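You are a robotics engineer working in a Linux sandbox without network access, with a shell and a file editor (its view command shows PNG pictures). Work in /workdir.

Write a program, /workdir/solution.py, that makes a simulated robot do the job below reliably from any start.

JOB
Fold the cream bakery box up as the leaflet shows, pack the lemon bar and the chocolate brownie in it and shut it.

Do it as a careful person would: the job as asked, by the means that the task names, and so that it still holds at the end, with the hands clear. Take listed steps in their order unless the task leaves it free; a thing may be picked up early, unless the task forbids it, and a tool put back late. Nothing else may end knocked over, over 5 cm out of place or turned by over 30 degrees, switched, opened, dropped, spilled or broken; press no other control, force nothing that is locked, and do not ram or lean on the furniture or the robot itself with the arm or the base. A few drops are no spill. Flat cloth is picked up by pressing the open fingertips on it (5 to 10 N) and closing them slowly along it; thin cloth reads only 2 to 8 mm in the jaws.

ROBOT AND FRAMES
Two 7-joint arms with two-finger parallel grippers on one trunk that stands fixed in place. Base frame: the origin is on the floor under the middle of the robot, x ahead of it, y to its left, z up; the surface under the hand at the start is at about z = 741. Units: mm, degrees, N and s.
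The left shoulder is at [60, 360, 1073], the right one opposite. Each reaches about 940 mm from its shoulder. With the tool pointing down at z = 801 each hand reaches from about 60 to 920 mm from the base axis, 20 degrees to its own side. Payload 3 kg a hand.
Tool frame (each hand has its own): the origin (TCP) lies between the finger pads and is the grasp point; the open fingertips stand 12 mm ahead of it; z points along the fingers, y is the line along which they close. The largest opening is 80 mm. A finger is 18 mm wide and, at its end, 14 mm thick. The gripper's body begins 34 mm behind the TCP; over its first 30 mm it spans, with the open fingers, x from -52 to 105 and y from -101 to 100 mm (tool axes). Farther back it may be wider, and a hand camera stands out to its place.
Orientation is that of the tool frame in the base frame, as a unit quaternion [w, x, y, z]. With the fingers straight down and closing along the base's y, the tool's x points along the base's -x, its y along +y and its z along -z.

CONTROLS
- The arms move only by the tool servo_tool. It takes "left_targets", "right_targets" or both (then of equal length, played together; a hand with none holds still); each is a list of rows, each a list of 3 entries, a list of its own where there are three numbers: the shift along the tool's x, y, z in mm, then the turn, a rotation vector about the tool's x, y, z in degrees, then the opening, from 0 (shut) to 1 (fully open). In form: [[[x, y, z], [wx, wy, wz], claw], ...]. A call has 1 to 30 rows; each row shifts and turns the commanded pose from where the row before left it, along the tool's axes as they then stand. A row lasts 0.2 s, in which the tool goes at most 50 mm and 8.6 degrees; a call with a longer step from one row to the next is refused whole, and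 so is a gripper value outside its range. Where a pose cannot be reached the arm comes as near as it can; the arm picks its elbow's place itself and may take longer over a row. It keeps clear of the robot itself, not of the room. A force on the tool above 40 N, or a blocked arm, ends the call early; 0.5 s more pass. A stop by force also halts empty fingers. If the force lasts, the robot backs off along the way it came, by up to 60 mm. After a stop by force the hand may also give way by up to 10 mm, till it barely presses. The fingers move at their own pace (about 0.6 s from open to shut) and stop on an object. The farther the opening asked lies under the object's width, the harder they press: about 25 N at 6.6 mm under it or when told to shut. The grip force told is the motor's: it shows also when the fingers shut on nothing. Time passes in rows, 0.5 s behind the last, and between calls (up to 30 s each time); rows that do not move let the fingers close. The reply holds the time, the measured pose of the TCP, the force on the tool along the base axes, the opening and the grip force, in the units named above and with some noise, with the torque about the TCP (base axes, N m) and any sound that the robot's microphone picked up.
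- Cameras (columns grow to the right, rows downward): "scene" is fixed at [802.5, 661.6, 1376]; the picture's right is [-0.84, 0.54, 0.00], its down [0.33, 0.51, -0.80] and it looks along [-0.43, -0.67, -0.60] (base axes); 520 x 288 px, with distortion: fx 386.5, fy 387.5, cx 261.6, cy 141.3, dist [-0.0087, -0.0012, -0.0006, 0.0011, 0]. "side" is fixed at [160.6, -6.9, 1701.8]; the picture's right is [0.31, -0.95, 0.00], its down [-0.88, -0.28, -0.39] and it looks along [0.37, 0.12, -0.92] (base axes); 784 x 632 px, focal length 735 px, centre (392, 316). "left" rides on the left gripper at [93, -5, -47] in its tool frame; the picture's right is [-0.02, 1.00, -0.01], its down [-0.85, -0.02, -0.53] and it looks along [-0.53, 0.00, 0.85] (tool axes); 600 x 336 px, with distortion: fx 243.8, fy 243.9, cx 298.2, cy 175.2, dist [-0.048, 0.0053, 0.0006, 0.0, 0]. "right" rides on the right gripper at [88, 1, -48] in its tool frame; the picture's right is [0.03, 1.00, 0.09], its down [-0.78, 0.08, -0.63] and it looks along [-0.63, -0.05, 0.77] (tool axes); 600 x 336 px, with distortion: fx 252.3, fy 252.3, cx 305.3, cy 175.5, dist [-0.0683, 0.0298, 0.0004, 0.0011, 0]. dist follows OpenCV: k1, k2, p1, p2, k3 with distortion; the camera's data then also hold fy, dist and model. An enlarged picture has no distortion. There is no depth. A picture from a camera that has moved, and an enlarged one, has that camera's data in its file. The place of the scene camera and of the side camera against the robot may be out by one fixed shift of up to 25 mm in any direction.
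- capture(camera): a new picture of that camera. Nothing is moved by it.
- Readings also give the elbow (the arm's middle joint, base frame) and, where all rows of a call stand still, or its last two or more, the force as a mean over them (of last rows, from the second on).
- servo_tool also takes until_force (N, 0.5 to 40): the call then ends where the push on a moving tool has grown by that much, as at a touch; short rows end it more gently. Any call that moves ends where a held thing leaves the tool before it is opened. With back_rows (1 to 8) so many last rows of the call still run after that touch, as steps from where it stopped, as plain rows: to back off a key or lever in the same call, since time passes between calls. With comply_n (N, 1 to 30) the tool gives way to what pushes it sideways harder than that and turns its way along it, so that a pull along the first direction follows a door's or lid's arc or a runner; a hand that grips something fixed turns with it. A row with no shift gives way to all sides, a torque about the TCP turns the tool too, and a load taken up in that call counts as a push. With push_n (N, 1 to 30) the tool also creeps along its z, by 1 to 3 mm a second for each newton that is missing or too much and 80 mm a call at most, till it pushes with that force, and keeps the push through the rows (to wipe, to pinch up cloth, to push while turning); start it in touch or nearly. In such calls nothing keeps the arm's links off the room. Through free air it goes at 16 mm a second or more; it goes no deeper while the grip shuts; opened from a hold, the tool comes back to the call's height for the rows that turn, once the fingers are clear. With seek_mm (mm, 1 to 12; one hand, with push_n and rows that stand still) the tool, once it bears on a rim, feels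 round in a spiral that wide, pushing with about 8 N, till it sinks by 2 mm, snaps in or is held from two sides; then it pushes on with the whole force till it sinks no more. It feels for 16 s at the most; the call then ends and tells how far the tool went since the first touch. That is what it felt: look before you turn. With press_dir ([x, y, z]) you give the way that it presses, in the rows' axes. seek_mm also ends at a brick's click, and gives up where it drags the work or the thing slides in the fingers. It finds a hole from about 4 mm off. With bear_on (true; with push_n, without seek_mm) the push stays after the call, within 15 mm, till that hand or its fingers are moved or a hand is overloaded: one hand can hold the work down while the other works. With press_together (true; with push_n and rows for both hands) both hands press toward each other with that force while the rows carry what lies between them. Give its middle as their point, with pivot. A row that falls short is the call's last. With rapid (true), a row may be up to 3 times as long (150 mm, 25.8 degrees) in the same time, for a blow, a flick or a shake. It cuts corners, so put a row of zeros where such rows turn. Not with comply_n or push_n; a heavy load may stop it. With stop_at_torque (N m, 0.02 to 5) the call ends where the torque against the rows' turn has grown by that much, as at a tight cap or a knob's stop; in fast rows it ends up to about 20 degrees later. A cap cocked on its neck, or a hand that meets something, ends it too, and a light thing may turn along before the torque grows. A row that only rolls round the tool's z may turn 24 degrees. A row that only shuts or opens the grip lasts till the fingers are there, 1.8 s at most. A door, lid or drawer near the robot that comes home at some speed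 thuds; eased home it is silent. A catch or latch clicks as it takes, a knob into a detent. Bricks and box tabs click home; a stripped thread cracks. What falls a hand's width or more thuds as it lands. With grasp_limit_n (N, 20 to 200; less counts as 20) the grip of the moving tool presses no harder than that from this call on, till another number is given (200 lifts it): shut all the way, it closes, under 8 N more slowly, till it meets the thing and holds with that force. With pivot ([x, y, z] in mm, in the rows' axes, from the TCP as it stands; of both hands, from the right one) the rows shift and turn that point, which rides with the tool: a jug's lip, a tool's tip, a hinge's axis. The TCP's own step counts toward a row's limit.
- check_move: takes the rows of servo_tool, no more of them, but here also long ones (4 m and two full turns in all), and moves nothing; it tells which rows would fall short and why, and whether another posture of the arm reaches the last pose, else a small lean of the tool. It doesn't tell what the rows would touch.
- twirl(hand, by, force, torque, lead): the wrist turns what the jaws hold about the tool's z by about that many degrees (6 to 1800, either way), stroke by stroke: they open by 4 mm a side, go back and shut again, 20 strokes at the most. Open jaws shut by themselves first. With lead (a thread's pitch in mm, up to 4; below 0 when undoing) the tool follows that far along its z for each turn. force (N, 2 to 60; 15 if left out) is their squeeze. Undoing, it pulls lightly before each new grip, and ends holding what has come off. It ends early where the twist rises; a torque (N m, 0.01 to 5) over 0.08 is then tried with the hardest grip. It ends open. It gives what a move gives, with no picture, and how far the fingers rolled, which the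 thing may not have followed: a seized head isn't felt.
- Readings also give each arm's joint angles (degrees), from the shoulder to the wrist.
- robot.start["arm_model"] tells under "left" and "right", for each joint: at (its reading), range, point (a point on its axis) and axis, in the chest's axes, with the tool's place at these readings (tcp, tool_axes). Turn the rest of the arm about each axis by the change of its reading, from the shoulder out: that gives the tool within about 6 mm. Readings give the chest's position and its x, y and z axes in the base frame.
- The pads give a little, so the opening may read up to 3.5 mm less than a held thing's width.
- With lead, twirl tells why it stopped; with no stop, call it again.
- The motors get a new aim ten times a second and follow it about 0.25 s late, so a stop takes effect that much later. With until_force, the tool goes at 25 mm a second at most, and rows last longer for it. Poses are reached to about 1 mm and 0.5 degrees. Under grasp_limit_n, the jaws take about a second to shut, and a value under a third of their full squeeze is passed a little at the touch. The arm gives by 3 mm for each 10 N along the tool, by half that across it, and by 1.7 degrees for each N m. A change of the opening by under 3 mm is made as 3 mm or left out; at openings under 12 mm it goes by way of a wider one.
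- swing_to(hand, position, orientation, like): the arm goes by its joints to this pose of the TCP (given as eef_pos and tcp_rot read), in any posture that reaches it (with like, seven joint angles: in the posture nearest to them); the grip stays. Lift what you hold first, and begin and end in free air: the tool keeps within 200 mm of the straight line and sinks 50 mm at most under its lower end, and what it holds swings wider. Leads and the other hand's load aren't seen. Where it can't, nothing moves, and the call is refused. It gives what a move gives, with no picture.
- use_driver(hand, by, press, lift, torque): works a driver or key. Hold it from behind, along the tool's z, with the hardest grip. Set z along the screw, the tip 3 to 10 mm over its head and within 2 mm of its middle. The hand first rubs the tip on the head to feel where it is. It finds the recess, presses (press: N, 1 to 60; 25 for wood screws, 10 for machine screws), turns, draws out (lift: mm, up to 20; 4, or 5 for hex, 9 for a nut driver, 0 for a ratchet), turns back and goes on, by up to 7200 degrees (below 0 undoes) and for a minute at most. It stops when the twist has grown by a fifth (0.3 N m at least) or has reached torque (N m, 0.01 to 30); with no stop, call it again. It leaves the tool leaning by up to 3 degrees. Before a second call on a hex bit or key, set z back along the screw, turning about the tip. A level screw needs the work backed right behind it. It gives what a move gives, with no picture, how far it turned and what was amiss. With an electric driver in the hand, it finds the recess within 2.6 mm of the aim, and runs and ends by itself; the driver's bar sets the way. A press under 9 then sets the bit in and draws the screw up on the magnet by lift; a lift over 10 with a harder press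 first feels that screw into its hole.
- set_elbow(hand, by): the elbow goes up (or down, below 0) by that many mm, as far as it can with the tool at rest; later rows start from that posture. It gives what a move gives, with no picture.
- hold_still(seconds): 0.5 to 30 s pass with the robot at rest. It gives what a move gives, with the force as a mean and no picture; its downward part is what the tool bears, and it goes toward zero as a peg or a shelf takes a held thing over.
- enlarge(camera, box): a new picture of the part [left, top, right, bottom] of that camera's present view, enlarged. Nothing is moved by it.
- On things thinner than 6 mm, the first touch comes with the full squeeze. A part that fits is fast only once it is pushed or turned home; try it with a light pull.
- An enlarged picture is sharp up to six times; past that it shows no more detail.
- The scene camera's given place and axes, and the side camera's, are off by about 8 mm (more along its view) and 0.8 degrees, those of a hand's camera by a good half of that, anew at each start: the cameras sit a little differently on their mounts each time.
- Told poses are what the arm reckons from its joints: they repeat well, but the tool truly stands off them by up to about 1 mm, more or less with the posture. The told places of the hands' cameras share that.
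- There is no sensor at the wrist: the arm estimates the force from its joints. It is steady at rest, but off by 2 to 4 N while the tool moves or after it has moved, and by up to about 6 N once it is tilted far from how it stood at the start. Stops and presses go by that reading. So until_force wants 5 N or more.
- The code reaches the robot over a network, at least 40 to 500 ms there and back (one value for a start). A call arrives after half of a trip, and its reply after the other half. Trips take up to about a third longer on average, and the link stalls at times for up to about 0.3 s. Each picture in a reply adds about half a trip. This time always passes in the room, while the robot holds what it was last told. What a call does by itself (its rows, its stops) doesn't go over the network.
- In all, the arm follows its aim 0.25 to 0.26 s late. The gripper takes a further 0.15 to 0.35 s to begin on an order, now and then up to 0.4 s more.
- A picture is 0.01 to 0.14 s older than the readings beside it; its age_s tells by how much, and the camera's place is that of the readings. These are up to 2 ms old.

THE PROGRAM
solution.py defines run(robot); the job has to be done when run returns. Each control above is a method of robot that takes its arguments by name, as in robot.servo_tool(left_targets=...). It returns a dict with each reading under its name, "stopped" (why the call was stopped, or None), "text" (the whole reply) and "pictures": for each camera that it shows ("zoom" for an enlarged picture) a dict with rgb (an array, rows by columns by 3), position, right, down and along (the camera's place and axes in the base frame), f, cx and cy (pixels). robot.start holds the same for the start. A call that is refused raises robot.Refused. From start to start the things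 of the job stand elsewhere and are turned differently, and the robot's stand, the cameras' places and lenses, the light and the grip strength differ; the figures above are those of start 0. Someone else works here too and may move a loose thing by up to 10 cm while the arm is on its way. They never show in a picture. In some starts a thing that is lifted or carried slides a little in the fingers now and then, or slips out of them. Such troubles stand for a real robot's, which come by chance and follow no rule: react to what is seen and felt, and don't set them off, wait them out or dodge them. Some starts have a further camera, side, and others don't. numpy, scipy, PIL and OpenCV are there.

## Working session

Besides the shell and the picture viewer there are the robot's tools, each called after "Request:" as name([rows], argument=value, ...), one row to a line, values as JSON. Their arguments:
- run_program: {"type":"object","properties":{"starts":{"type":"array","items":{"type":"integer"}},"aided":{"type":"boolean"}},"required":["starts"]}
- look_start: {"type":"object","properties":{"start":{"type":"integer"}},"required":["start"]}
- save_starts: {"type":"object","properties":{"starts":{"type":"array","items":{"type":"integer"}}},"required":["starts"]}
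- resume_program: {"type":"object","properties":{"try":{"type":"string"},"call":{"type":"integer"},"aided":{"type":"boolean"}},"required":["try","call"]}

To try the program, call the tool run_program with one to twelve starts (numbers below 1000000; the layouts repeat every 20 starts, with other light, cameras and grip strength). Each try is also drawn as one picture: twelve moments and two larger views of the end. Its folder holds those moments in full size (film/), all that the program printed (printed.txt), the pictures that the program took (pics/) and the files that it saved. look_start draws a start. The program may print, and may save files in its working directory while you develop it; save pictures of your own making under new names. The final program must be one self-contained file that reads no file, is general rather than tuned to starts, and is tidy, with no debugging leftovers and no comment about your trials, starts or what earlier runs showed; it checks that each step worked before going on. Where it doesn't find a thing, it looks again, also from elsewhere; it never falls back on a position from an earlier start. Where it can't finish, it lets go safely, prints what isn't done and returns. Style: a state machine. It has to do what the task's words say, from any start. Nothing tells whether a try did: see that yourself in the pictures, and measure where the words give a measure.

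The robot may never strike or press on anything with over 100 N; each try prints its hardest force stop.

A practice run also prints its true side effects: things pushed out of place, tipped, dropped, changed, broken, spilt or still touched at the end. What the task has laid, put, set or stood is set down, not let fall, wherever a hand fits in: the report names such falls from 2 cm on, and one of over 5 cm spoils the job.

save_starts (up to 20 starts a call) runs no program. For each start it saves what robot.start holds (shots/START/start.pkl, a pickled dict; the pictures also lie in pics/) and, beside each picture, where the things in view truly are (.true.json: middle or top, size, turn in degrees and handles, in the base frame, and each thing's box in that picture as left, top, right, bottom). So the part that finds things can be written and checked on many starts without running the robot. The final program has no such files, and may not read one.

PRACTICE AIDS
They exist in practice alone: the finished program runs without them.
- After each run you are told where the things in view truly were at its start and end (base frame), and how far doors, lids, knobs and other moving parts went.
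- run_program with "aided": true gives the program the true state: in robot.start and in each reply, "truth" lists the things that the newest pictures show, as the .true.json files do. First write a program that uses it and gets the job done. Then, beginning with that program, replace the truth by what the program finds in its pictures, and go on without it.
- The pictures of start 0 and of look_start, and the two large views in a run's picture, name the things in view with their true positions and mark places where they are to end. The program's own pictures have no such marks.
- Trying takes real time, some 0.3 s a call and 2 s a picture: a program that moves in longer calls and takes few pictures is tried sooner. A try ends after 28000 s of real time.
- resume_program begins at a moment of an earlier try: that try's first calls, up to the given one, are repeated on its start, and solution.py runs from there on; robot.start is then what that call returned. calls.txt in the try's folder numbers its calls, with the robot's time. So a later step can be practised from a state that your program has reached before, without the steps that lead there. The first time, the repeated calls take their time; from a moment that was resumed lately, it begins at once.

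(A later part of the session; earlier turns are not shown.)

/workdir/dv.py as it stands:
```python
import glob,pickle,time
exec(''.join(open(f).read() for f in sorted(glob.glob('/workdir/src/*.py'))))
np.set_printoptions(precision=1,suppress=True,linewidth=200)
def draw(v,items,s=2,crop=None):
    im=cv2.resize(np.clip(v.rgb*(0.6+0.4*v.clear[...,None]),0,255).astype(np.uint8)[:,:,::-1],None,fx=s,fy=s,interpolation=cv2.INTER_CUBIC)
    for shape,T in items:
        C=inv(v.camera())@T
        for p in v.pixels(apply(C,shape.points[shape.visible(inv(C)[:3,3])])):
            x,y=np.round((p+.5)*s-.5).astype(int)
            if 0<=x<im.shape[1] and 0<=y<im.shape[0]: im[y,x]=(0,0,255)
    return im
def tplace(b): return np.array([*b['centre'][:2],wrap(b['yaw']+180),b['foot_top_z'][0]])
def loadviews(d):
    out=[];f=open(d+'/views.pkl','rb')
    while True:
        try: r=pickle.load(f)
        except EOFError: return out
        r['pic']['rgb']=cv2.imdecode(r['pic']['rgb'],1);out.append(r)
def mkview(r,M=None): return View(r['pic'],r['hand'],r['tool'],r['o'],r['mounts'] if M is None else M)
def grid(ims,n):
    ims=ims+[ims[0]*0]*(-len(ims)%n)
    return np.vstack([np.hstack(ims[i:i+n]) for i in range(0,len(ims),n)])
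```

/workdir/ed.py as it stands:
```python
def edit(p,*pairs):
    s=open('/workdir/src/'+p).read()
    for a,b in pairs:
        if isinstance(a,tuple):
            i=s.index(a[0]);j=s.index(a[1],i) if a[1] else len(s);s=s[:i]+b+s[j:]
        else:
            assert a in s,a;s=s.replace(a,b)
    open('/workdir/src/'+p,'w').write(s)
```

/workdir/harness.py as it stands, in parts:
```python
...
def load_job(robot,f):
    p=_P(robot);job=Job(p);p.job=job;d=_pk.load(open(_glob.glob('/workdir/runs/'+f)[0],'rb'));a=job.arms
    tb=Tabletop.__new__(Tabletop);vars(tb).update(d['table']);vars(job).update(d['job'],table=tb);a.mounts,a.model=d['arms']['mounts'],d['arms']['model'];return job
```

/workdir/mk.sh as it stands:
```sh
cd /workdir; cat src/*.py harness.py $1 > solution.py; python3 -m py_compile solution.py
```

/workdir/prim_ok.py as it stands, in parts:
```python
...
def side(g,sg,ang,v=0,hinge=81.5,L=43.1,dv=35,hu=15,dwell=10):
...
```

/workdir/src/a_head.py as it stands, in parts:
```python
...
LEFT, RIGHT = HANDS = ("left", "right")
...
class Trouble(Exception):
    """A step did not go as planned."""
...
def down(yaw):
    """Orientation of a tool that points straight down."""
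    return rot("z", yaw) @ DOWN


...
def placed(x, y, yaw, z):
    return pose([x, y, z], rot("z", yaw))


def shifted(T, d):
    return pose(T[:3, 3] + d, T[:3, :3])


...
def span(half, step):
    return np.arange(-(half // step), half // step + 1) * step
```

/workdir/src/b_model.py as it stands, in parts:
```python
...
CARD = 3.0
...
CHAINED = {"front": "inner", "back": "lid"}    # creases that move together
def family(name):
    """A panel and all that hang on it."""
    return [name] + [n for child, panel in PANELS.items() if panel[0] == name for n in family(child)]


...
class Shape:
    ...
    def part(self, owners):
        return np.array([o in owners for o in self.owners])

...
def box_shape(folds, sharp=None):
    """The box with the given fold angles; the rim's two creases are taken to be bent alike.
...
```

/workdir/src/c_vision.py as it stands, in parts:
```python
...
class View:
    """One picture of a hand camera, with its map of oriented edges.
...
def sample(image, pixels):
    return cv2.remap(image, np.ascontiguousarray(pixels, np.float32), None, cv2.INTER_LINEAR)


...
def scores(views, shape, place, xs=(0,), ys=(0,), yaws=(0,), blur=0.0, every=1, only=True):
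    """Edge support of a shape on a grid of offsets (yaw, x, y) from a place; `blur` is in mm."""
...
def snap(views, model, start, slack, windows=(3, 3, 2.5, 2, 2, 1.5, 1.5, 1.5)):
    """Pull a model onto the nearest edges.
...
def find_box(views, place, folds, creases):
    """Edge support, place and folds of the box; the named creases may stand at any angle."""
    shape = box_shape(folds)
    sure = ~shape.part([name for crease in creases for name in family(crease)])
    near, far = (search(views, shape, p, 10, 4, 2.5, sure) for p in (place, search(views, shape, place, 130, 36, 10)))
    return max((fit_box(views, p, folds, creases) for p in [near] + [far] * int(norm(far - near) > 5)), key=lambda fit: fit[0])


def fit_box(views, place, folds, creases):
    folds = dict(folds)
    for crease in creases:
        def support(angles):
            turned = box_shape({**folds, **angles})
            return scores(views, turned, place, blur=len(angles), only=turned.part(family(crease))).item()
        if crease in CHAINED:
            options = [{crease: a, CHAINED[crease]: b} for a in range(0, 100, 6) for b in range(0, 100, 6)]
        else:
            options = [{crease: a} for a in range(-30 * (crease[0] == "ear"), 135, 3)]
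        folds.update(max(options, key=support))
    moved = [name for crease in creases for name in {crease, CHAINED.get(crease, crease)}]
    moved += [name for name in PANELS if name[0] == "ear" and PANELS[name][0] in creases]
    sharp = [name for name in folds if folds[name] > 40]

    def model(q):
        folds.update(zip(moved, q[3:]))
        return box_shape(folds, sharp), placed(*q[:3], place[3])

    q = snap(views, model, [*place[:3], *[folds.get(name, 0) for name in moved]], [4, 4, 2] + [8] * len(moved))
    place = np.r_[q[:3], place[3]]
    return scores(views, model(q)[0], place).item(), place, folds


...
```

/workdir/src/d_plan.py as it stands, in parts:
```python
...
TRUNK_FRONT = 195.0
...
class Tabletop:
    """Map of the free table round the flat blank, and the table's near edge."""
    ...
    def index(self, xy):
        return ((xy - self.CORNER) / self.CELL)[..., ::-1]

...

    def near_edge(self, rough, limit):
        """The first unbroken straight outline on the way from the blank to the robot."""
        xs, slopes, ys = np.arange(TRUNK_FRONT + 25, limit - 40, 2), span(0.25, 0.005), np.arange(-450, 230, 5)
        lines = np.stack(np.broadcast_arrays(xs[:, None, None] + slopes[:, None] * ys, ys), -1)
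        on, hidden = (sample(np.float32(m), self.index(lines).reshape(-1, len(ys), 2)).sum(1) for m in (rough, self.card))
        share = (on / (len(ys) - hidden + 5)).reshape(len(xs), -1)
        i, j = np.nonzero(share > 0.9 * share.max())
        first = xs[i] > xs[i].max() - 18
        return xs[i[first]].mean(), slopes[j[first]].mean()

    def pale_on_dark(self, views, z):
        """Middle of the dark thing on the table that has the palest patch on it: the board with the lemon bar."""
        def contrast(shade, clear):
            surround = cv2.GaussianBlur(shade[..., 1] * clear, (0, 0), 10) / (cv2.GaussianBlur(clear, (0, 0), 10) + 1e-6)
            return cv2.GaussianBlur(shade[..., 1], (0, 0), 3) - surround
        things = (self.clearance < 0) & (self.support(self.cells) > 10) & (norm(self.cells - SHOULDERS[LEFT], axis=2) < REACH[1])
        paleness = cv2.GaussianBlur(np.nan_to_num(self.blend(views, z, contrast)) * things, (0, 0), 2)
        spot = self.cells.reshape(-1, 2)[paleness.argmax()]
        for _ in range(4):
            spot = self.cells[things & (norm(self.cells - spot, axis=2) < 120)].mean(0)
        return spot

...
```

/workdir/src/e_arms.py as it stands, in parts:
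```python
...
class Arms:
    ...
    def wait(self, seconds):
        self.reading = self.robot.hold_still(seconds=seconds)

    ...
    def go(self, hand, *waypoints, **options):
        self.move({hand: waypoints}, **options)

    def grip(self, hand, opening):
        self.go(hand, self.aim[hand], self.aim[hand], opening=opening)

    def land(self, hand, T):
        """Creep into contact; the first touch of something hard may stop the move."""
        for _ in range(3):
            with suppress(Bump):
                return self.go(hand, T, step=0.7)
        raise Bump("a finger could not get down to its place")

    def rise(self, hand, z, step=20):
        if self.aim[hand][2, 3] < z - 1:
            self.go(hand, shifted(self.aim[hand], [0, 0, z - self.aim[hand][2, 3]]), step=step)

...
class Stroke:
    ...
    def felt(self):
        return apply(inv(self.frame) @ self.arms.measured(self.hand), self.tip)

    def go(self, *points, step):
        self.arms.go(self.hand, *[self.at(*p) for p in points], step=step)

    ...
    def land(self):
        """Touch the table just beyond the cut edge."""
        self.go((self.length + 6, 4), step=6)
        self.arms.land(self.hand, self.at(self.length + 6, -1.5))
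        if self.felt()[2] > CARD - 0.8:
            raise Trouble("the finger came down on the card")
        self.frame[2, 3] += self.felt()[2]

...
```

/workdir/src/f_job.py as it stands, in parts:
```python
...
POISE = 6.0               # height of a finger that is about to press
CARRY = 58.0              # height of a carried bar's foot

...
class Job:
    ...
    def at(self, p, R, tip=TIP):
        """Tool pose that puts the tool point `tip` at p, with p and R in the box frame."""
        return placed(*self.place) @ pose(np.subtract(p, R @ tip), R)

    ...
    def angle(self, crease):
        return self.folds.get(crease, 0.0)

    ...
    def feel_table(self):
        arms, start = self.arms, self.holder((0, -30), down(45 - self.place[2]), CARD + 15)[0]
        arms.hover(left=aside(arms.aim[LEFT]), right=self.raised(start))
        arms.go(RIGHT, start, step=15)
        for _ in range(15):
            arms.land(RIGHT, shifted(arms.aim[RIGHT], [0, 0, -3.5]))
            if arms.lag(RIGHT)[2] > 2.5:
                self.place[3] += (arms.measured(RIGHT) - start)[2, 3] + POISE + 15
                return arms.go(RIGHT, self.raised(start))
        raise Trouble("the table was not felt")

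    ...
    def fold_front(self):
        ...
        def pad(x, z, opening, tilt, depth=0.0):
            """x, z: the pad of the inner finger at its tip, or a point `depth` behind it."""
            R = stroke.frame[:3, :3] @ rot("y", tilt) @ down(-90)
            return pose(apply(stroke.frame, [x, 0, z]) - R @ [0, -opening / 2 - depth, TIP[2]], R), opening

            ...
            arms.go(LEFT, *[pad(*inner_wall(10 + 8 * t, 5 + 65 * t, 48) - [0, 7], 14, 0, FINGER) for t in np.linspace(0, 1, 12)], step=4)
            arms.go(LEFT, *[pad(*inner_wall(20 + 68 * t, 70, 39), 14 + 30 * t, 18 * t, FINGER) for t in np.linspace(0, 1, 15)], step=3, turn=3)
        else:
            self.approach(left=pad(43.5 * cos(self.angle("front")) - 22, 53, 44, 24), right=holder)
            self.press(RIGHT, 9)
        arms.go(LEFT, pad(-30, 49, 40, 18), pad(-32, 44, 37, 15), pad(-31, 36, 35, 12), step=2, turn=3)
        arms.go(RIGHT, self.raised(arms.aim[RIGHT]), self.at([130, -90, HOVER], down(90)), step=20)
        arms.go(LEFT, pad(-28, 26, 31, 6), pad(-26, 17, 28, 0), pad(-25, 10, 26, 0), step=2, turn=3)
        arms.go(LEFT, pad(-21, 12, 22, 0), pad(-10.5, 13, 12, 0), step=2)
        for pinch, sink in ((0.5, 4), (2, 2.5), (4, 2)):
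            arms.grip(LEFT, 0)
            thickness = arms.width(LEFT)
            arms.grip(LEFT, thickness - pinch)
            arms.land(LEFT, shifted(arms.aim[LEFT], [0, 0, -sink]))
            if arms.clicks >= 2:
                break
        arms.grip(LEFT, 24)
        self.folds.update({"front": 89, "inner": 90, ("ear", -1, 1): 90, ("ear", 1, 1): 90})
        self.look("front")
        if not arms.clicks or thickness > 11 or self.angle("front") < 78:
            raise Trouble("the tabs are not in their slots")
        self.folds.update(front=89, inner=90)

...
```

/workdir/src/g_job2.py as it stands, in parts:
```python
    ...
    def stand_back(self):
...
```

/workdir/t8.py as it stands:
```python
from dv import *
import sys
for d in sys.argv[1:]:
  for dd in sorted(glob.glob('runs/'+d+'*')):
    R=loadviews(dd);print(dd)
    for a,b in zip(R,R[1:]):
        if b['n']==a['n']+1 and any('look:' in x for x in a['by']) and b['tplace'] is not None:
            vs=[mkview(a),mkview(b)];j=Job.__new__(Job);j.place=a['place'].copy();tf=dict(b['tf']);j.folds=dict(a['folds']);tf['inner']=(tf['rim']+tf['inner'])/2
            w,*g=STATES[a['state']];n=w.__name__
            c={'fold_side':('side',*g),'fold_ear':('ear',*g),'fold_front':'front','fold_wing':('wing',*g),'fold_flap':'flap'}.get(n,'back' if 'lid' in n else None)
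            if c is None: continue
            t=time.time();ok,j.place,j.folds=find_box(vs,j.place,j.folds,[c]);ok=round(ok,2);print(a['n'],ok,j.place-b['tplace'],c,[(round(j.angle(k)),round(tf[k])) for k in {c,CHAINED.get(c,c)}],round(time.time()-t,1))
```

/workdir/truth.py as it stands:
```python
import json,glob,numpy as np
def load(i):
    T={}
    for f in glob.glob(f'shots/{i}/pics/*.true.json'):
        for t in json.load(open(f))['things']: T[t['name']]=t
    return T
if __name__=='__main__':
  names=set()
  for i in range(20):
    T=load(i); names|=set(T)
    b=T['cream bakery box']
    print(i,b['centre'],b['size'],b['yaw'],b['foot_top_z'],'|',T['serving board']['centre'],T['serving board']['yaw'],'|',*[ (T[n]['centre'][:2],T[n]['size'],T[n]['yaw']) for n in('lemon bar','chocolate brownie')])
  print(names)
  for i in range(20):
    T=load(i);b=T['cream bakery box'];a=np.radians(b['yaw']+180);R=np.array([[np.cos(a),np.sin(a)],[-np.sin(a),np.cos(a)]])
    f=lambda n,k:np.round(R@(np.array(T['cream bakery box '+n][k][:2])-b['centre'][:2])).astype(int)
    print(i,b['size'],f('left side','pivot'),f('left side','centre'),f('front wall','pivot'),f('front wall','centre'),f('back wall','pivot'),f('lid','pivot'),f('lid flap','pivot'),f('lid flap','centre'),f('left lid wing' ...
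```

View /workdir/o.png

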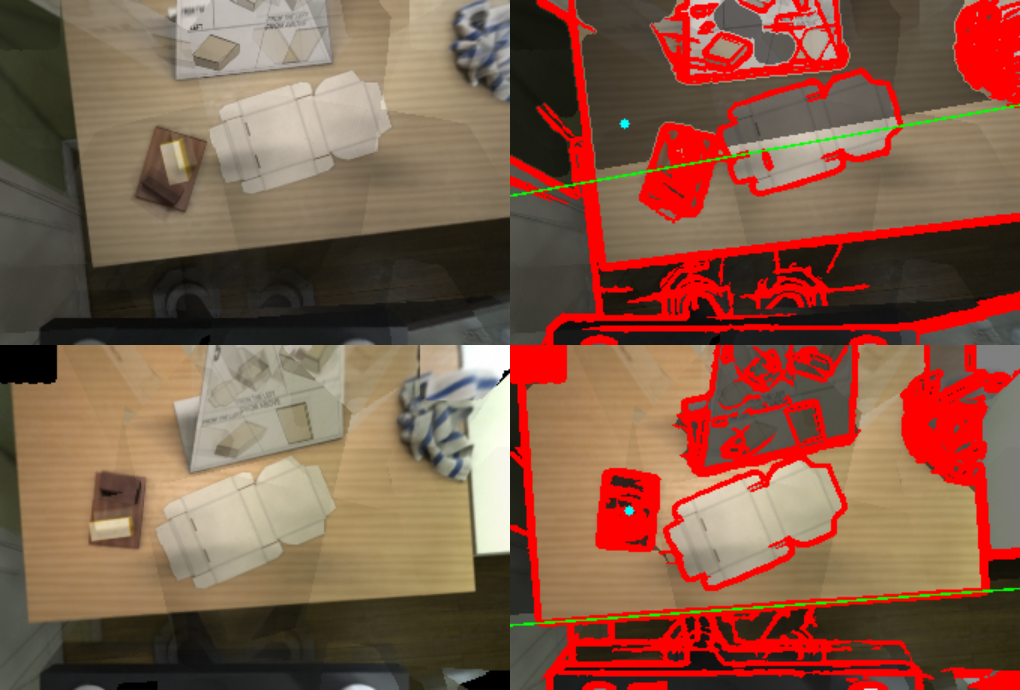

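```bash
cd /workdir && cat mkmaps.py; ls -d runs/05[5-7]*; grep -n "fold_front" runs/063_start51/log.txt | grep -v "approach\|hover\|look\|set_post" | cut -d: -f2- | cut -c1-200
```

```text
from dv import *
import os
from truth import load
flat=box_shape({});out=pickle.load(open('maps.pkl','rb')) if os.path.exists('maps.pkl') else {}
for d in sorted(glob.glob('runs/0[5-9]*_start*')+glob.glob('runs/1*_start*'))[::-1]:
    n=int(d[5:8]);s=int(d.split('start')[1])%20
    if s in out or n<54: continue
    if n==54:
        V,T=pickle.load(open(d+'/views.pkl','rb'));M={h:np.zeros(6) for h in HANDS}
        vs=[View(c,c['hand'],c['tool'],80,M) for c in V];p=tplace(T['cream bakery box'])
        def model(q):
            M[LEFT],M[RIGHT]=q[:6],q[6:];return flat,placed(*p)
        snap(vs,model,np.zeros(12),[5,5,5,.6,.6,.6]*2)
    else:
        R=loadviews(d)
        if len(R)<9 or R[0]['n']>8: continue
        vs=[mkview(r,R[-1]['mounts']) for r in R[:8]];p=R[8]['place']
    out[s]=(vars(Tabletop(vs,p)),p,load(s))
pickle.dump(out,open('maps.pkl','wb'));print(sorted(out))
runs/055_start15
runs/056_start23
runs/056_start24
runs/056_start25
runs/056_start31
runs/056_start38
runs/056_start39
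runs/057_start15
188 servo land:2<fold_front:17 L(0,195,17) e(0.6,-0.0,-0.0) F(1,-1,-1) w13.7/14.0/0.0 
191 servo lift_edge:3<fold_front:20 L(0,188,14) e(0.4,3.2,1.0) F(2,6,2) w13.1/14.0/0.0 R(63,-42,18) e(0.0,0.2,7.7) F(3,-5,27) w79.7/80.0/0.1 
192 servo lift_edge:11<fold_front:20 L(-0,161,73) e(-0.1,2.8,-0.6) F(2,5,3) w13.1/14.0/0.0 R(63,-42,18) e(0.0,0.0,7.6) F(3,-5,27) w79.7/80.0/0.1 fr=26 ri=21 in=14
193 servo lift_edge:13<fold_front:20 L(-0,190,21) e(0.2,-0.0,-0.2) F(1,0,1) w13.7/14.0/0.0 R(63,-42,18) e(0.0,0.0,7.6) F(2,-5,27) w79.7/80.0/0.0 fr=9 ri=7 in=1
194 servo fold_front:21 L(0,141,70) e(0.5,1.4,1.2) F(0,3,3) w13.3/14.0/0.0 R(63,-42,18) e(-0.1,0.1,7.6) F(2,-5,28) w79.7/80.0/0.1 fr=23 ri=52 in=14
195 servo fold_front:22 L(0,78,63) e(0.2,0.2,0.6) F(1,2,3) w43.0/44.0/0.1 R(63,-42,18) e(-0.1,0.1,7.7) F(3,-5,27) w79.7/80.0/0.0 e++=92 e-+=93 fr=91 ri=58 in=9
196 servo fold_front:26 L(0,64,47) e(0.4,-0.3,2.3) F(1,0,6) w36.5/35.0/0.0 R(63,-42,18) e(-0.1,0.1,7.7) F(3,-4,27) w79.7/80.0/0.1 s+=90 s-=90 e++=94 e-+=95 ri=92 in=12
197 servo fold_front:27 L(0,63,47) e(0.4,-0.6,1.5) F(1,0,4) w36.7/35.0/0.0 R(129,-90,77) e(-0.9,-0.1,-0.2) F(0,-1,3) w79.9/80.0/0.1 ri=95 in=10
198 servo fold_front:28 L(1,64,27) e(1.2,0.4,3.6) F(2,2,7) w26.8/26.0/3.5 s+=91 s-=91 e++=92 e-+=92 ri=98 in=52 box=446,-266,-38t0
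199 servo fold_front:29 L(0,71,26) e(0.2,0.4,-0.2) F(1,-1,0) w9.4/12.0/30.0 s+=88 s-=88 e++=90 e-+=90 fr=90 ri=72 in=108 box=444,-267,-38t0 !STOP stopped in row 5 (left hand): the held thing left the 
200 servo grip:1<fold_front:31 L(0,71,26) e(-0.2,-0.1,-0.1) F(1,-0,-1) w9.2/0.0/44.1 ri=71 in=109
201 servo grip:1<fold_front:33 L(0,71,26) e(-0.2,-0.1,-0.1) F(1,-0,-1) w9.2/8.7/43.9 
202 servo land:4<fold_front:34 L(1,71,26) e(0.7,-0.4,3.8) F(-2,0,8) w9.2/8.7/43.8 box=445,-268,-38t0
203 servo grip:1<fold_front:31 L(1,71,26) e(0.9,-0.3,3.8) F(-1,1,7) w9.2/0.0/44.4 
204 servo grip:1<fold_front:33 L(1,71,25) e(0.5,-0.2,3.7) F(1,-1,0) w9.4/7.2/13.6 ri=72 box=445,-267,-38t0
205 servo land:4<fold_front:34 L(1,71,25) e(1.1,-0.4,6.1) F(-4,-0,10) w9.4/7.2/14.0 in=108 box=445,-268,-38t0
206 servo grip:1<fold_front:31 L(2,71,25) e(1.3,-0.3,6.1) F(-3,0,10) w9.2/0.0/44.2 
207 servo grip:1<fold_front:33 L(2,71,25) e(1.4,-0.4,6.1) F(1,-1,-1) w9.4/5.2/26.8 
208 servo land:4<fold_front:34 L(2,71,25) e(1.7,-0.4,8.0) F(-3,-2,12) w9.4/5.2/27.1 
209 servo grip:1<fold_front:37 L(2,71,25) e(1.7,-0.4,7.9) F(1,-1,-1) w24.3/24.0/0.1 ri=70
# TROUBLE Trouble('the tabs are not in their slots') ['fold_front'] [30.6, 21.4, 25.9, 114.6, -12.7, 46.5, -71.3] [-7.8, -6.8, 3.1, 150.4, 0.8, 36.3, -50.4]
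229 servo fold_front:26 L(0,65,44) e(0.2,-0.0,0.3) F(1,-1,1) w34.0/35.0/0.1 R(63,-41,18) e(0.4,0.8,8.0) F(1,-3,27) w79.7/80.0/0.1 
230 servo fold_front:27 R(130,-90,77) e(-0.3,0.0,0.1) F(1,1,1) w79.9/80.0/0.0 e++=89 e-+=89 fr=80 ri=56 in=70 box=442,-270,-38t0
231 servo fold_front:28 L(1,65,23) e(0.9,0.4,0.5) F(1,-2,1) w25.6/26.0/1.9 s+=89 s-=89 fr=87 ri=62 in=95 ba=1 box=444,-268,-38t1
232 servo fold_front:29 L(1,73,25) e(0.5,0.5,0.3) F(1,-0,-1) w10.8/12.0/2.7 e++=90 e-+=90 e+-=86 fr=90 ri=71 in=107 li=1 box=445,-267,-38t2
233 servo grip:1<fold_front:31 L(1,72,25) e(0.6,0.5,0.1) F(2,-1,-0) w9.2/0.0/44.4 ri=73 ba=-1 li=-1 box=444,-268,-38t0
234 servo grip:1<fold_front:33 L(1,72,25) e(0.6,0.5,0.2) F(2,-0,-0) w9.2/8.7/43.6 
235 servo land:4<fold_front:34 L(1,72,21) e(0.8,0.3,-0.5) F(0,-0,-0) w9.2/8.7/43.9 in=108 ba=0 li=0
236 servo grip:1<fold_front:31 L(1,72,21) e(0.8,0.3,-0.4) F(0,-0,-0) w9.2/0.0/44.1 
237 servo grip:1<fold_front:33 L(1,72,20) e(0.7,0.4,-0.6) F(0,-0,-0) w9.4/7.2/13.8 in=107
238 servo land:4<fold_front:34 L(1,72,18) e(0.7,0.4,-0.1) F(1,-0,1) w9.4/7.2/13.4 
239 servo grip:1<fold_front:31 L(1,72,18) e(0.8,0.3,-0.1) F(1,-0,1) w9.2/0.0/43.2 
240 servo grip:1<fold_front:33 L(1,72,18) e(0.8,0.3,-0.1) F(1,-0,1) w9.4/5.2/27.4 
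241 servo land:4<fold_front:34 L(1,72,18) e(1.0,0.2,1.7) F(-1,0,5) w9.4/5.2/27.1 
242 servo grip:1<fold_front:37 L(1,72,18) e(0.9,0.3,1.6) F(1,-1,1) w24.3/24.0/0.1 ri=75 in=104 box=445,-268,-38t0
# TROUBLE Trouble('the tabs are not in their slots') ['fold_front'] [33.9, 21.2, 22.4, 114.0, -11.2, 46.6, -72.3] [-7.1, -6.7, 2.0, 150.4, 0.5, 36.4, -50.4]
263 servo fold_front:26 L(1,66,44) e(0.5,0.7,0.3) F(1,0,-1) w36.0/35.0/0.0 R(63,-41,18) e(-0.1,0.4,8.1) F(2,-4,29) w79.7/80.0/0.1 s+=88 in=102
264 servo fold_front:27 L(1,66,44) e(0.7,0.8,0.1) F(0,-1,1) w36.0/35.0/0.1 R(130,-90,77) e(0.4,-0.1,0.1) F(1,1,3) w79.9/80.0/0.1 
265 servo fold_front:28 L(1,65,22) e(0.7,0.4,-0.5) F(2,-0,0) w27.0/26.0/0.0 box=444,-268,-38t0
266 servo fold_front:29 L(1,72,25) e(0.8,0.3,-0.4) F(1,-1,1) w12.1/12.0/0.2 ri=77 box=444,-269,-38t0
267 servo grip:1<fold_front:31 L(1,73,25) e(0.8,0.6,-0.5) F(1,-2,1) w9.4/0.0/44.1 ri=78 box=445,-269,-37t0
268 servo grip:1<fold_front:33 L(1,73,25) e(0.8,0.6,-0.5) F(1,-2,1) w9.4/8.9/44.2 
269 servo land:4<fold_front:34 L(1,72,24) e(1.3,0.5,3.4) F(-0,-1,8) w9.4/8.9/43.8 
270 servo grip:1<fold_front:31 L(1,72,24) e(1.3,0.5,3.4) F(0,-1,8) w9.4/0.0/44.3 
271 servo grip:1<fold_front:33 L(1,73,24) e(1.2,0.5,3.4) F(0,-2,1) w9.5/7.4/14.2 
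272 servo land:4<fold_front:34 L(1,72,24) e(1.4,0.3,5.9) F(-3,-1,12) w9.5/7.4/14.5 s-=88
273 servo grip:1<fold_front:31 L(1,72,25) e(1.5,0.5,6.0) F(-2,-2,12) w9.4/0.0/44.1 
274 servo grip:1<fold_front:33 L(1,72,25) e(1.3,0.4,6.0) F(-1,-2,0) w9.4/5.4/26.8 s-=89
275 servo land:4<fold_front:34 L(2,72,25) e(1.9,0.2,8.0) F(-5,-0,15) w9.4/5.4/27.0 s-=88 box=445,-270,-37t0
276 servo grip:1<fold_front:37 L(2,72,25) e(1.7,0.2,8.0) F(2,-1,-1) w24.5/24.0/0.0 s+=89 s-=89 fr=89 in=100 box=446,-269,-37t0
# TROUBLE Trouble('the tabs are not in their slots') ['fold_front'] [34.1, 21.1, 22.4, 114.2, -11.1, 46.6, -72.1] [-6.7, -6.9, 1.5, 150.6, 0.5, 36.0, -50.6]
297 servo fold_front:26 L(-0,65,44) e(-0.0,-0.4,0.3) F(2,-1,-0) w34.0/35.0/0.0 R(63,-42,18) e(0.0,-0.1,7.7) F(4,-5,28) w79.7/80.0/0.0 
298 servo fold_front:27 R(130,-90,77) e(0.0,0.1,-0.2) F(1,0,2) w79.9/80.0/0.0 box=445,-269,-37t0
299 servo fold_front:28 L(-0,63,22) e(-0.5,-1.0,-0.2) F(2,-1,0) w25.0/26.0/0.1 box=443,-270,-37t0
300 servo fold_front:29 L(-0,72,25) e(-0.2,-0.4,0.2) F(2,-0,-0) w11.5/12.0/0.1 fr=90 ri=79
301 servo grip:1<fold_front:31 L(-0,72,25) e(-0.2,-0.4,0.1) F(2,-0,-0) w9.4/0.0/44.3 s+=89 s-=89 ri=80 in=101 box=444,-270,-37t0
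302 servo grip:1<fold_front:33 L(-0,72,25) e(-0.2,-0.4,0.1) F(2,-0,-0) w9.4/8.9/43.9 
303 servo land:4<fold_front:34 L(0,71,25) e(0.4,-0.6,4.0) F(-2,1,7) w9.4/8.9/43.8 box=444,-271,-37t0
304 servo grip:1<fold_front:31 L(0,71,25) e(0.4,-0.6,4.0) F(-2,0,7) w9.4/0.0/43.9 
305 servo grip:1<fold_front:33 L(0,71,25) e(0.2,-0.5,4.0) F(2,-0,-1) w9.5/7.4/13.7 
306 servo land:4<fold_front:34 L(1,71,25) e(0.7,-0.7,6.4) F(-2,0,10) w9.5/7.4/13.9 in=100
307 servo grip:1<fold_front:31 L(1,71,25) e(0.8,-0.8,6.4) F(-2,0,10) w9.4/0.0/43.9 
308 servo grip:1<fold_front:33 L(1,71,25) e(0.7,-0.7,6.4) F(1,-1,-1) w9.4/5.4/27.1 
309 servo land:4<fold_front:34 L(1,71,25) e(1.0,-0.7,8.4) F(-4,1,13) w9.4/5.4/27.1 box=445,-271,-37t0
310 servo grip:1<fold_front:37 L(1,71,25) e(1.3,-0.9,8.3) F(2,-1,-1) w24.5/24.0/0.1 fr=89 in=99 !heard: click, click
```

```bash
cd /workdir && cat runs/062_start15/log.txt | cut -c1-200 | tail -14; echo; cat runs/061_start15/log.txt | cut -c1-200 | tail -14; ls x*.py; cat $(ls -t x*.py | head -1); grep -n "click" runs/041*/log.txt -B4 | cut -c1-220
```

```text
1 servo  L(0,71,25) e(-0.1,0.3,-0.5) F(1,2,-1) w9.6/9.3/2.9 s+=88 s-=88 e-+=90 e+-=86 e--=84 fr=90 ri=77 in=103 box=440,-122,-28t0 lem=476,185,755,-126,0 cho=375,212,755,-85,0
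2 servo  L(0,71,24) e(-0.0,0.2,0.2) F(2,2,0) w9.6/9.3/2.6 ri=78 in=102
3 servo  L(0,72,24) e(-0.1,0.5,0.9) F(1,2,2) w9.5/9.3/3.0 s+=89 s-=89 ri=80 in=100 !heard: click, click
4 servo  L(0,72,22) e(0.2,0.4,0.6) F(-0,2,2) w9.6/9.3/3.0 
5 servo  L(0,72,25) e(-0.2,0.4,-0.8) F(3,1,-1) w9.5/9.3/3.2 box=440,-121,-28t1
6 servo  L(1,71,26) e(0.5,0.5,-0.6) F(1,2,-2) w9.9/9.3/2.7 ba=1 box=440,-122,-28t1
7 servo  L(1,72,26) e(0.6,0.4,-0.0) F(-0,2,-2) w9.5/9.3/2.9 ba=0 box=441,-122,-28t1
8 servo  L(0,71,26) e(0.2,-0.2,-0.6) F(2,1,-0) w9.7/9.3/3.2 ba=-1 box=440,-122,-28t1
9 servo  L(0,71,26) e(0.3,0.3,-0.1) F(3,0,-0) w9.5/9.3/2.6 ba=0
10 servo  L(1,70,26) e(0.7,-0.1,-0.5) F(2,1,1) w10.4/9.3/5.6 ba=1 box=440,-123,-28t2
11 servo  L(1,71,26) e(0.8,0.2,-0.4) F(3,1,-1) w9.5/9.3/2.7 ba=0 box=441,-122,-28t1
12 servo  L(0,71,25) e(0.1,-0.5,-0.7) F(2,1,-1) w9.7/9.3/4.0 ba=-1 box=439,-123,-28t4
13 servo  L(0,71,26) e(0.2,0.1,-0.7) F(1,0,-3) w9.5/9.3/2.4 ba=0 box=440,-122,-28t1
14 servo grip:1 L(0,71,26) e(0.2,0.1,-0.6) F(1,1,-3) w23.5/24.0/0.1 fr=89 in=99 box=440,-122,-28t0

2 servo rise:2 L(1,71,69) e(0.4,0.0,-0.7) F(1,1,-2) w24.3/24.0/0.0 
3 servo  L(8,84,69) e(0.1,-0.2,-0.2) F(2,-0,-4) w0.0/0.0/21.4 
4 servo  L(8,85,63) e(-0.3,-0.1,-0.6) F(1,0,-1) w0.0/0.0/20.9 
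5 servo land:4 L(8,84,61) e(-0.1,-0.2,1.5) F(1,0,3) w0.0/0.0/20.9 
[]
6 servo land:4 L(8,84,60) e(-0.1,-0.6,2.7) F(-1,2,7) w0.0/0.0/21.1 
[]
7 servo land:4 L(8,84,60) e(0.0,-0.7,4.5) F(-1,0,8) w0.0/0.0/21.1 
[]
8 servo land:4 L(8,84,60) e(-0.1,-0.6,6.2) F(-3,1,13) w0.0/0.0/21.0 in=107
[]
9 servo land:4 L(8,84,59) e(0.0,-0.6,7.9) F(-4,2,15) w0.0/0.0/21.0 
[]
10 servo  L(8,85,68) e(0.1,0.7,-1.2) F(3,1,-1) w0.0/0.0/20.1 
x1.py
x2.py
x3.py
def run(robot):
    j=load_job(robot,'060*/state_161*');a=j.arms;T=a.aim[LEFT]
    for z in(1,2,3.5,5,0):
        a.go(LEFT,shifted(T,[0,0,-z]),step=.7)
    for t in(-3,0,3,0,-6,0,6,0):
        a.go(LEFT,T@about(np.array([0,0,8.]),rot('x',t)),turn=2)
    a.grip(LEFT,24)
15-   stopped: stopped in row 4 (left hand): the held thing left the tool; the commanded pose is now the measured one
16-   stopped: stopped in row 1 (left hand): the held thing left the tool; the commanded pose is now the measured one
17-149 (-25, 10, 26, 0)  L p(-0.2,63.4,23.6) e(-0.1,-0.3,0.7) F(0,-0,1) w26 Ls=90 Rs=90 Lfe=90 Rfe=90 Lbe=85 Rbe=85 F=89 T=97 I=58 box(459,-218,736,-50,t0)
18-   stopped: stopped in row 5 (left hand): the held thing left the tool; the commanded pose is now the measured one
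19:    152 heard: click, click
```

```bash
cd /workdir && grep -E "^(50[2-9]|51[0-4]|5(29|3[0-9]|4[0-2])) " runs/063_start51/log.txt | cut -c1-175; grep -E "raise_lid|lower_lid|shut_lid" runs/063_start51/log.txt | grep -v "hover\|look\|set_post" | cut -c1-210
```

```text
502 servo pack_bar:25 L(-202,189,28) e(-0.2,-0.4,-0.4) F(1,-0,0) w66.1/65.6/0.1 
503 servo grip:1<grip_softly:4 L(-202,189,28) e(-0.3,-0.5,-0.3) F(0,-0,-0) w50.9/51.1/0.0 
504 hold_ wait:1<grip_softly:5 
505 servo grip:1<grip_softly:4 L(-201,189,28) e(0.1,-0.5,0.0) F(-0,0,1) w41.6/47.9/13.5 lem=378,27,763,-87,0
506 hold_ wait:1<grip_softly:5 Lw47.9/47.9/0.6 
507 servo grip:1<grip_softly:4 L(-201,189,28) e(0.2,-0.4,0.1) F(-0,-1,-0) w44.3/44.7/2.0  !STOP stopped in row 2 (left hand): the held thing left the tool; the commanded pose 
508 hold_ wait:1<grip_softly:5 Lw44.3/44.7/2.7 
509 servo pack_bar:28 L(-201,189,76) e(0.3,0.2,0.4) F(1,-0,-2) w44.3/44.7/2.2 lem=378,28,811,-87,0
510 servo pack_bar:33 L(-36,-3,76) e(0.1,0.4,0.4) F(1,-2,-2) w44.3/44.7/2.5 lem=430,-221,809,-119,0
511 servo pack_bar:33 L(-36,-2,23) e(0.2,0.6,1.2) F(3,-1,2) w44.3/44.7/2.3 box=460,-236,-29t0 lem=430,-220,756,-119,0
512 servo grip:1<pack_bar:34 L(-36,-2,22) e(-0.1,0.8,-0.3) F(1,-0,-0) w52.4/52.6/0.0 s-=88 box=457,-233,-29t0 lem=428,-219,756,-119,0
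513 servo pack_bar:36 L(-36,-2,77) e(-0.1,1.3,0.1) F(0,-2,-1) w52.4/52.6/0.2 box=456,-233,-29t0
514 swing set_posture:9<views_from:2 L(-36,-3,77) e(0.1,-0.2,-0.2) F(1,-1,-0) w52.4/52.6/0.1 j56,44,2,93,-2,43,-61 
530 servo pack_bar:25 L(-100,250,28) e(0.2,-0.3,0.1) F(1,-0,0) w66.1/67.2/0.0 
531 servo grip:1<grip_softly:4 L(-100,250,28) e(0.1,-0.3,0.1) F(1,-0,0) w52.9/52.7/0.0 
532 hold_ wait:1<grip_softly:5 
533 servo grip:1<grip_softly:4 L(-100,250,28) e(0.1,-0.3,0.2) F(1,-1,0) w50.0/49.5/0.5 cho=490,34,763,-119,0
534 hold_ wait:1<grip_softly:5 Lw50.0/49.5/0.4 
535 servo grip:1<grip_softly:4 L(-100,250,28) e(0.1,-0.3,-0.0) F(1,-1,0) w46.4/46.3/1.7  !STOP stopped in row 2 (left hand): the held thing left the tool; the commanded pose i
536 hold_ wait:1<grip_softly:5 Lw46.4/46.3/2.1 
537 servo grip:1<grip_softly:4 L(-100,250,28) e(0.1,0.0,0.0) F(1,-0,0) w42.5/43.1/5.4  !STOP stopped in row 2 (left hand): the held thing left the tool; the commanded pose is 
538 hold_ wait:1<grip_softly:5 Lw42.7/43.1/5.5 
539 servo pack_bar:28 L(-101,250,76) e(-0.5,-0.2,-0.4) F(2,-0,-3) w42.5/43.1/4.5 cho=489,34,811,-119,0
540 servo pack_bar:33 L(36,-3,76) e(0.2,0.3,-0.3) F(1,-0,-1) w42.5/43.1/5.1 cho=487,-253,811,-119,0
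541 servo pack_bar:33 L(36,-3,23) e(0.3,-0.1,0.8) F(-1,-2,1) w42.5/43.1/4.6 s+=88 box=458,-234,-29t0 lem=430,-220,756,-119,0 cho=487,-254,757,-119,0
542 servo grip:1<pack_bar:34 L(36,-3,22) e(0.4,0.2,-0.3) F(1,-1,-0) w54.5/54.2/0.2 box=463,-238,-29t0 lem=427,-220,756,-119,0 cho=489,-255,756,-118,0
557 servo raise_lid:11 L(-103,72,54) e(0.6,-1.0,7.7) F(-5,0,16) w79.6/80.0/0.0 R(77,-215,24) e(0.4,0.5,0.2) F(2,-1,2) w23.9/24.0/0.8 fr=91 ri=82 in=97 w+=64 box=462,-238,-29t0 cho=488,-255,756,-119,0
558 servo grip:1<raise_lid:12 L(-102,71,54) e(1.3,-1.6,7.6) F(-1,-0,14) w79.9/80.0/0.0 R(76,-215,24) e(-0.7,0.7,0.4) F(1,2,2) w2.9/0.0/44.3 e++=90 e-+=90 fr=89 ri=83 in=96 w+=90 box=463,-239,-29t0 lem=427,-222,
559 servo raise_lid:13 L(-101,72,54) e(1.7,-1.2,7.6) F(-0,-1,14) w79.9/80.0/0.1 R(77,-116,138) e(0.4,-1.4,1.4) F(2,-5,-1) w2.9/0.0/43.8 e+-=87 e--=87 fr=90 ri=84 in=95 ba=62 li=2 box=464,-239,-29t1 lem=428,-222
560 hold_ wait:1<raise_lid:14 L(-101,72,54) e(1.9,-1.0,7.6) F(-0,-1,14) w79.9/80.0/0.1 R(77,-116,138) e(0.4,-1.0,0.9) F(1,-4,-1) w2.9/0.0/43.9 lem=428,-221,757,-119,1
561 servo raise_lid:15 L(-101,72,54) e(2.0,-1.2,7.6) F(1,-1,13) w79.9/80.0/0.0 R(77,-188,87) e(-0.3,0.8,0.6) F(-1,3,1) w2.9/0.0/44.3 e--=85 fr=89 ba=29 li=-1 box=464,-239,-29t0 lem=428,-222,756,-119,0 cho=490,-
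562 servo grip:1<raise_lid:16 L(-101,71,54) e(2.1,-1.4,7.6) F(1,-1,13) w79.9/80.0/0.0 R(77,-188,87) e(-0.2,0.3,0.2) F(1,-2,2) w60.1/60.0/0.0 ba=28 w+=56 cho=489,-256,756,-119,0
563 servo raise_lid:17 L(-101,71,54) e(2.1,-1.4,7.6) F(-1,-1,14) w79.9/80.0/0.0 R(77,-162,137) e(0.1,-0.6,-0.4) F(1,-1,2) w60.1/60.0/0.1 
580 servo lower_lid:21 L(-102,71,54) e(0.7,-1.3,7.7) F(-5,-1,15) w79.6/80.0/0.1 R(135,-274,19) e(-0.1,-0.9,0.7) F(-1,-1,2) w25.9/26.0/0.0 e++=91 e-+=91 fr=91
581 servo lower_lid:22 L(-102,72,54) e(0.9,-1.2,7.7) F(-4,-1,14) w79.7/80.0/0.0 R(135,-156,126) e(-0.4,-0.5,0.5) F(0,-4,3) w25.9/26.0/0.1 e--=87 li=9 cho=490,-256,756,-119,0
582 servo lower_lid:22 L(-102,72,54) e(1.0,-1.2,7.7) F(-4,-2,14) w79.7/80.0/0.1 R(135,-33,115) e(-0.3,-0.8,0.3) F(1,-3,3) w25.9/26.0/0.2 e+-=90 e--=90 li=29 lem=429,-222,756,-119,0
583 servo lower_lid:23 L(-102,72,54) e(1.1,-1.2,7.7) F(-4,-1,15) w79.6/80.0/0.0 R(135,4,111) e(-0.4,0.2,1.1) F(0,-1,6) w25.9/26.0/0.1 e+-=89 li=38
584 servo rise:2<lower_lid:24 L(-103,73,82) e(-0.0,-0.1,-0.2) F(2,-2,-2) w79.9/80.0/0.0 e++=90 e-+=90 fr=89
585 servo lower_lid:25 L(-135,3,113) e(-0.4,-0.2,-0.5) F(1,0,-1) w25.6/26.0/0.1 e--=89 li=39
586 servo palms:1<lower_lid:26 L(-108,1,118) e(-8.4,-2.6,-0.7) F(-25,-1,-0) w23.2/26.0/0.0 R(108,1,120) e(8.3,-2.4,1.2) F(25,-2,-1) w23.0/26.0/0.1 w+=91 w-=91 box=462,-244,-29t0 lem=427,-226,756,-119,0 cho=488,
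587 servo palms:1<lower_lid:27 L(-108,41,74) e(-7.7,-3.5,0.2) F(-23,-3,3) w23.0/26.0/0.1 R(109,42,77) e(8.6,-2.1,2.3) F(26,-3,1) w23.2/26.0/0.0 e+-=90 li=60 w-=93 box=463,-242,-28t0 lem=427,-225,756,-118,0 cho=
588 servo palms:1<lower_lid:28 L(-137,43,80) e(0.3,-0.6,-0.2) F(2,-2,-2) w25.6/26.0/0.0 R(137,43,81) e(-0.5,-0.6,0.5) F(-0,-3,-1) w25.9/26.0/0.0 e--=90 li=62 w+=86 w-=86 box=462,-241,-29t0 lem=427,-223,756,-119
589 servo palms:1<lower_lid:29 L(-149,44,132) e(-0.0,-0.3,-0.5) F(1,-0,-1) w25.6/26.0/0.0 R(149,44,132) e(-0.4,-0.5,-0.2) F(0,-2,-1) w25.9/26.0/0.1 
597 servo shut_lid:12 L(-91,93,66) e(-0.0,-0.1,-0.2) F(-1,-2,-0) w79.6/80.0/0.1 
598 servo shut_lid:13 L(-91,79,64) e(0.3,0.0,0.1) F(-0,-1,1) w79.6/80.0/0.0 
599 servo land:4<shut_lid:14 L(-91,79,61) e(-0.1,-0.4,3.8) F(-4,-1,10) w79.0/80.0/0.1 li=61
600 servo shut_lid:15 L(-91,79,61) e(0.0,-0.3,3.7) F(-4,-2,10) w79.0/80.0/0.0 R(82,13,144) e(-0.6,-0.4,0.3) F(1,-1,2) w79.9/80.0/0.1 cho=489,-258,756,-119,0
601 servo shut_lid:16 L(-91,79,61) e(0.0,-0.3,3.7) F(-4,-1,10) w79.0/80.0/0.1 R(83,20,106) e(-0.1,-0.7,0.7) F(1,-2,2) w79.7/80.0/0.0 li=68
602 servo shut_lid:17 L(-90,80,60) e(1.2,1.3,2.8) F(-1,2,8) w79.6/80.0/0.1 R(83,28,81) e(-0.2,-0.6,1.2) F(1,-2,5) w79.7/80.0/0.0 li=80 fl=102 w+=87 w-=87 box=463,-241,-29t0
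603 servo shut_lid:18 L(-200,120,77) e(0.2,0.3,0.3) F(2,-1,-1) w79.6/80.0/0.1 li=81 fl=97 box=462,-241,-29t0
604 servo shut_lid:19 R(83,29,60) e(0.0,-0.5,1.6) F(0,-2,7) w79.9/80.0/0.1 li=90 box=463,-241,-29t0 cho=489,-257,756,-119,0
605 servo shut_lid:20 R(83,29,72) e(0.1,-0.5,0.2) F(-1,-2,0) w79.9/80.0/0.1 li=91
```

```bash
cd /workdir && python3 - <<'EOF'
from ed import *
edit('d_plan.py',(('    def near_edge(','    def pale_on_dark'),'''    def near_edge(self, rough, limit):
        """The straight outline before the blank that has smooth table all along its far side."""
        xs, slopes, ys = np.arange(TRUNK_FRONT + 25, limit - 40, 2), span(0.25, 0.005), np.arange(-550, 250, 5)
        lines = np.stack(np.broadcast_arrays(xs[:, None, None] + slopes[:, None] * ys, ys), -1)
        border = np.where(self.card, 0.5, rough & ~np.roll(rough, -7, 0))
        share = sample(np.float32(border), self.index(lines).reshape(-1, len(ys), 2)).mean(1).reshape(len(xs), -1)
        i, j = np.nonzero(share > 0.9 * share.max())
        first = xs[i] > xs[i].max() - 18
        return xs[i[first]].mean(), slopes[j[first]].mean()

'''))
edit('e_arms.py',('''self.at(self.length + 6, -1.5))
        if self.felt()[2] > CARD - 0.8:
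            raise Trouble("the finger came down on the card")''','''self.at(self.length + 6, -2.2))
        if self.felt()[2] > CARD + 1:
            raise Trouble("the finger came down on something")'''))
edit('f_job.py',('[2, 3] + POISE + 15\n','[2, 3] + POISE + 15 + PAD_GIVE\n'),
('CARRY = 58.0 ','PAD_GIVE = 1.0            # how far a pressed fingertip gives\nCARRY = 58.0 '),
(('        arms.go(LEFT, pad(-21, 12, 22, 0)','        arms.grip(LEFT, 24)'),'''        arms.go(LEFT, pad(-21, 12, 22, 0), pad(-11.5, 13, 14, 0), step=2)
        for pinch in (9.4, 9.0, 9.6, 8.6, 9.2, 8.0):
            arms.go(LEFT, pad(-11.5, 14, 14, 0), step=2, opening=14)
            arms.grip(LEFT, pinch)
            arms.land(LEFT, shifted(arms.aim[LEFT], [0, 0, -7]))
            if arms.clicks >= 2:
                break
            arms.grip(LEFT, 14)
'''),('if not arms.clicks or thickness > 11 or','if not arms.clicks or'))
edit('c_vision.py',(('    return max((fit_box','    moved = ['),'''    fits = [fit_box(views, p, guess, creases) for p in [near] + [far] * int(norm(far - near) > 5)
            for guess in [folds] + [guess_fold(views, p, folds, crease) for crease in creases]]
    return max(fits, key=lambda fit: fit[0])


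def guess_fold(views, place, folds, crease):
    """The folds with this crease at its best supported angle."""
    def support(angles):
        shape = box_shape({**folds, **angles})
        return scores(views, shape, place, blur=len(angles), only=shape.part(family(crease))).item()

    if crease in CHAINED:
        options = [{crease: a, CHAINED[crease]: b} for a in range(0, 100, 5) for b in range(0, 100, 5)]
    else:
        options = [{crease: a} for a in range(-30 * (crease[0] == "ear"), 135, 3)]
    return {**folds, **max(options, key=support)}


def fit_box(views, place, folds, creases):
    folds = dict(folds)
'''))
EOF
cat > t11.py <<'EOF'
from dv import *
MAPS=pickle.load(open('maps.pkl','rb'));flat=box_shape({})
for d in sorted(glob.glob('runs/05[4-7]*')+glob.glob('runs/06[3-9]*')+glob.glob('runs/0[7-9]*')):
    n=int(d[5:8]);s=int(d.split('start')[1])%20
    if n==54:
        V,T=pickle.load(open(d+'/views.pkl','rb'));M={h:np.zeros(6) for h in HANDS}
        vs=[View(c,c['hand'],c['tool'],80,M) for c in V];p=tplace(T['cream bakery box'])
        def model(q):
            M[LEFT],M[RIGHT]=q[:6],q[6:];return flat,placed(*p)
        snap(vs,model,np.zeros(12),[5,5,5,.6,.6,.6]*2)
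    else:
        try: R=loadviews(d)
        except FileNotFoundError: continue
        if len(R)<9 or R[0]['n']>12: continue
        vs=[mkview(r,R[8]['mounts']) for r in R[:8]];p=R[8]['place']
    t=Tabletop(vs,p);o=MAPS.get(s,[vars(t)])[0];print(d[5:],round(t.edge_x),round(t.edge_slope,3),t.bars_at.round(),'| old',round(o['edge_x']),round(o['edge_slope'],3),o['bars_at'].round())
EOF
python3 t11.py; python3 t8.py 063_start51 | tail -9
```

```text
054_start1 305 -0.095 [473. 263.] | old 306 -0.096 [473. 263.]
054_start12 343 -0.115 [557. 191.] | old 344 -0.12 [557. 191.]
054_start13 282 -0.037 [484. 213.] | old 282 -0.038 [484. 213.]
054_start14 396 0.076 [610. 148.] | old 396 0.071 [610. 148.]
054_start19 311 -0.12 [435. 200.] | old 311 -0.116 [437. 198.]
054_start2 333 -0.073 [601. 292.] | old 333 -0.074 [601. 292.]
054_start4 470 -0.072 [594. 169.] | old 471 -0.078 [592. 166.]
054_start5 280 0.106 [505.  87.] | old 276 0.098 [503.  86.]
054_start7 276 0.0 [456. 285.] | old 276 0.002 [456. 285.]
054_start8 366 -0.12 [588. 144.] | old 366 -0.121 [588. 144.]
055_start15 274 -0.091 [418. 192.] | old 274 -0.09 [418. 192.]
056_start23 301 -0.038 [491. 159.] | old 301 -0.038 [491. 159.]
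056_start24 471 -0.082 [592. 166.] | old 471 -0.078 [592. 166.]
056_start25 275 0.103 [503.  86.] | old 276 0.098 [503.  86.]
056_start31 275 0.1 [428.  47.] | old 276 0.106 [428.  47.]
056_start38 402 -0.012 [574. 123.] | old 402 -0.013 [574. 123.]
056_start39 309 -0.121 [436. 198.] | old 311 -0.116 [437. 198.]
057_start15 274 -0.091 [418. 192.] | old 274 -0.09 [418. 192.]
063_start42 333 -0.071 [596. 283.] | old 333 -0.074 [601. 292.]
063_start48 367 -0.12 [584. 143.] | old 366 -0.121 [588. 144.]
063_start51 274 0.099 [427.  46.] | old 276 0.106 [428.  47.]
063_start55 273 -0.089 [418. 194.] | old 274 -0.09 [418. 192.]
375 0.97 [-1.1  0.1  0.7 -1.3] ('wing', 1) [(0, 0)] 1.0
398 0.98 [-0.7 -0.2  0.3 -1.3] ('wing', 1) [(58, 56)] 1.1
414 0.99 [ 0.  -0.5  0.1 -1.3] flap [(1, 0)] 1.1
430 0.99 [-0.2 -0.5  0.3 -1.3] flap [(1, 0)] 1.1
446 0.97 [-0.3  0.1 -0.2 -1.3] flap [(1, 0)] 1.0
471 1.01 [-0.9 -0.4  0.3 -1.3] flap [(99, 97)] 1.1
568 0.81 [-0.9 -0.7  0.3 -1.3] back [(1, -1), (26, 28)] 5.1
595 1.23 [ 0.1 -0.2  0.3 -1.3] back [(62, 62), (91, 91)] 5.0
608 1.24 [-0.4 -0.2  0.3 -1.3] back [(90, 91), (91, 91)] 5.0
```

```bash
cd /workdir && cat > x1.py <<'EOF'
def run(robot):
    j=load_job(robot,'063_start51/state_472*');a=j.arms
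    for o in (51,47.5,44,40.5,37,33.5,30,47.5,44,60):
        a.grip(LEFT,o);a.wait(1.5)
    a.rise(LEFT,900);j.stand_back()
EOF
./mk.sh x1.py
```

```text
(no output)
```

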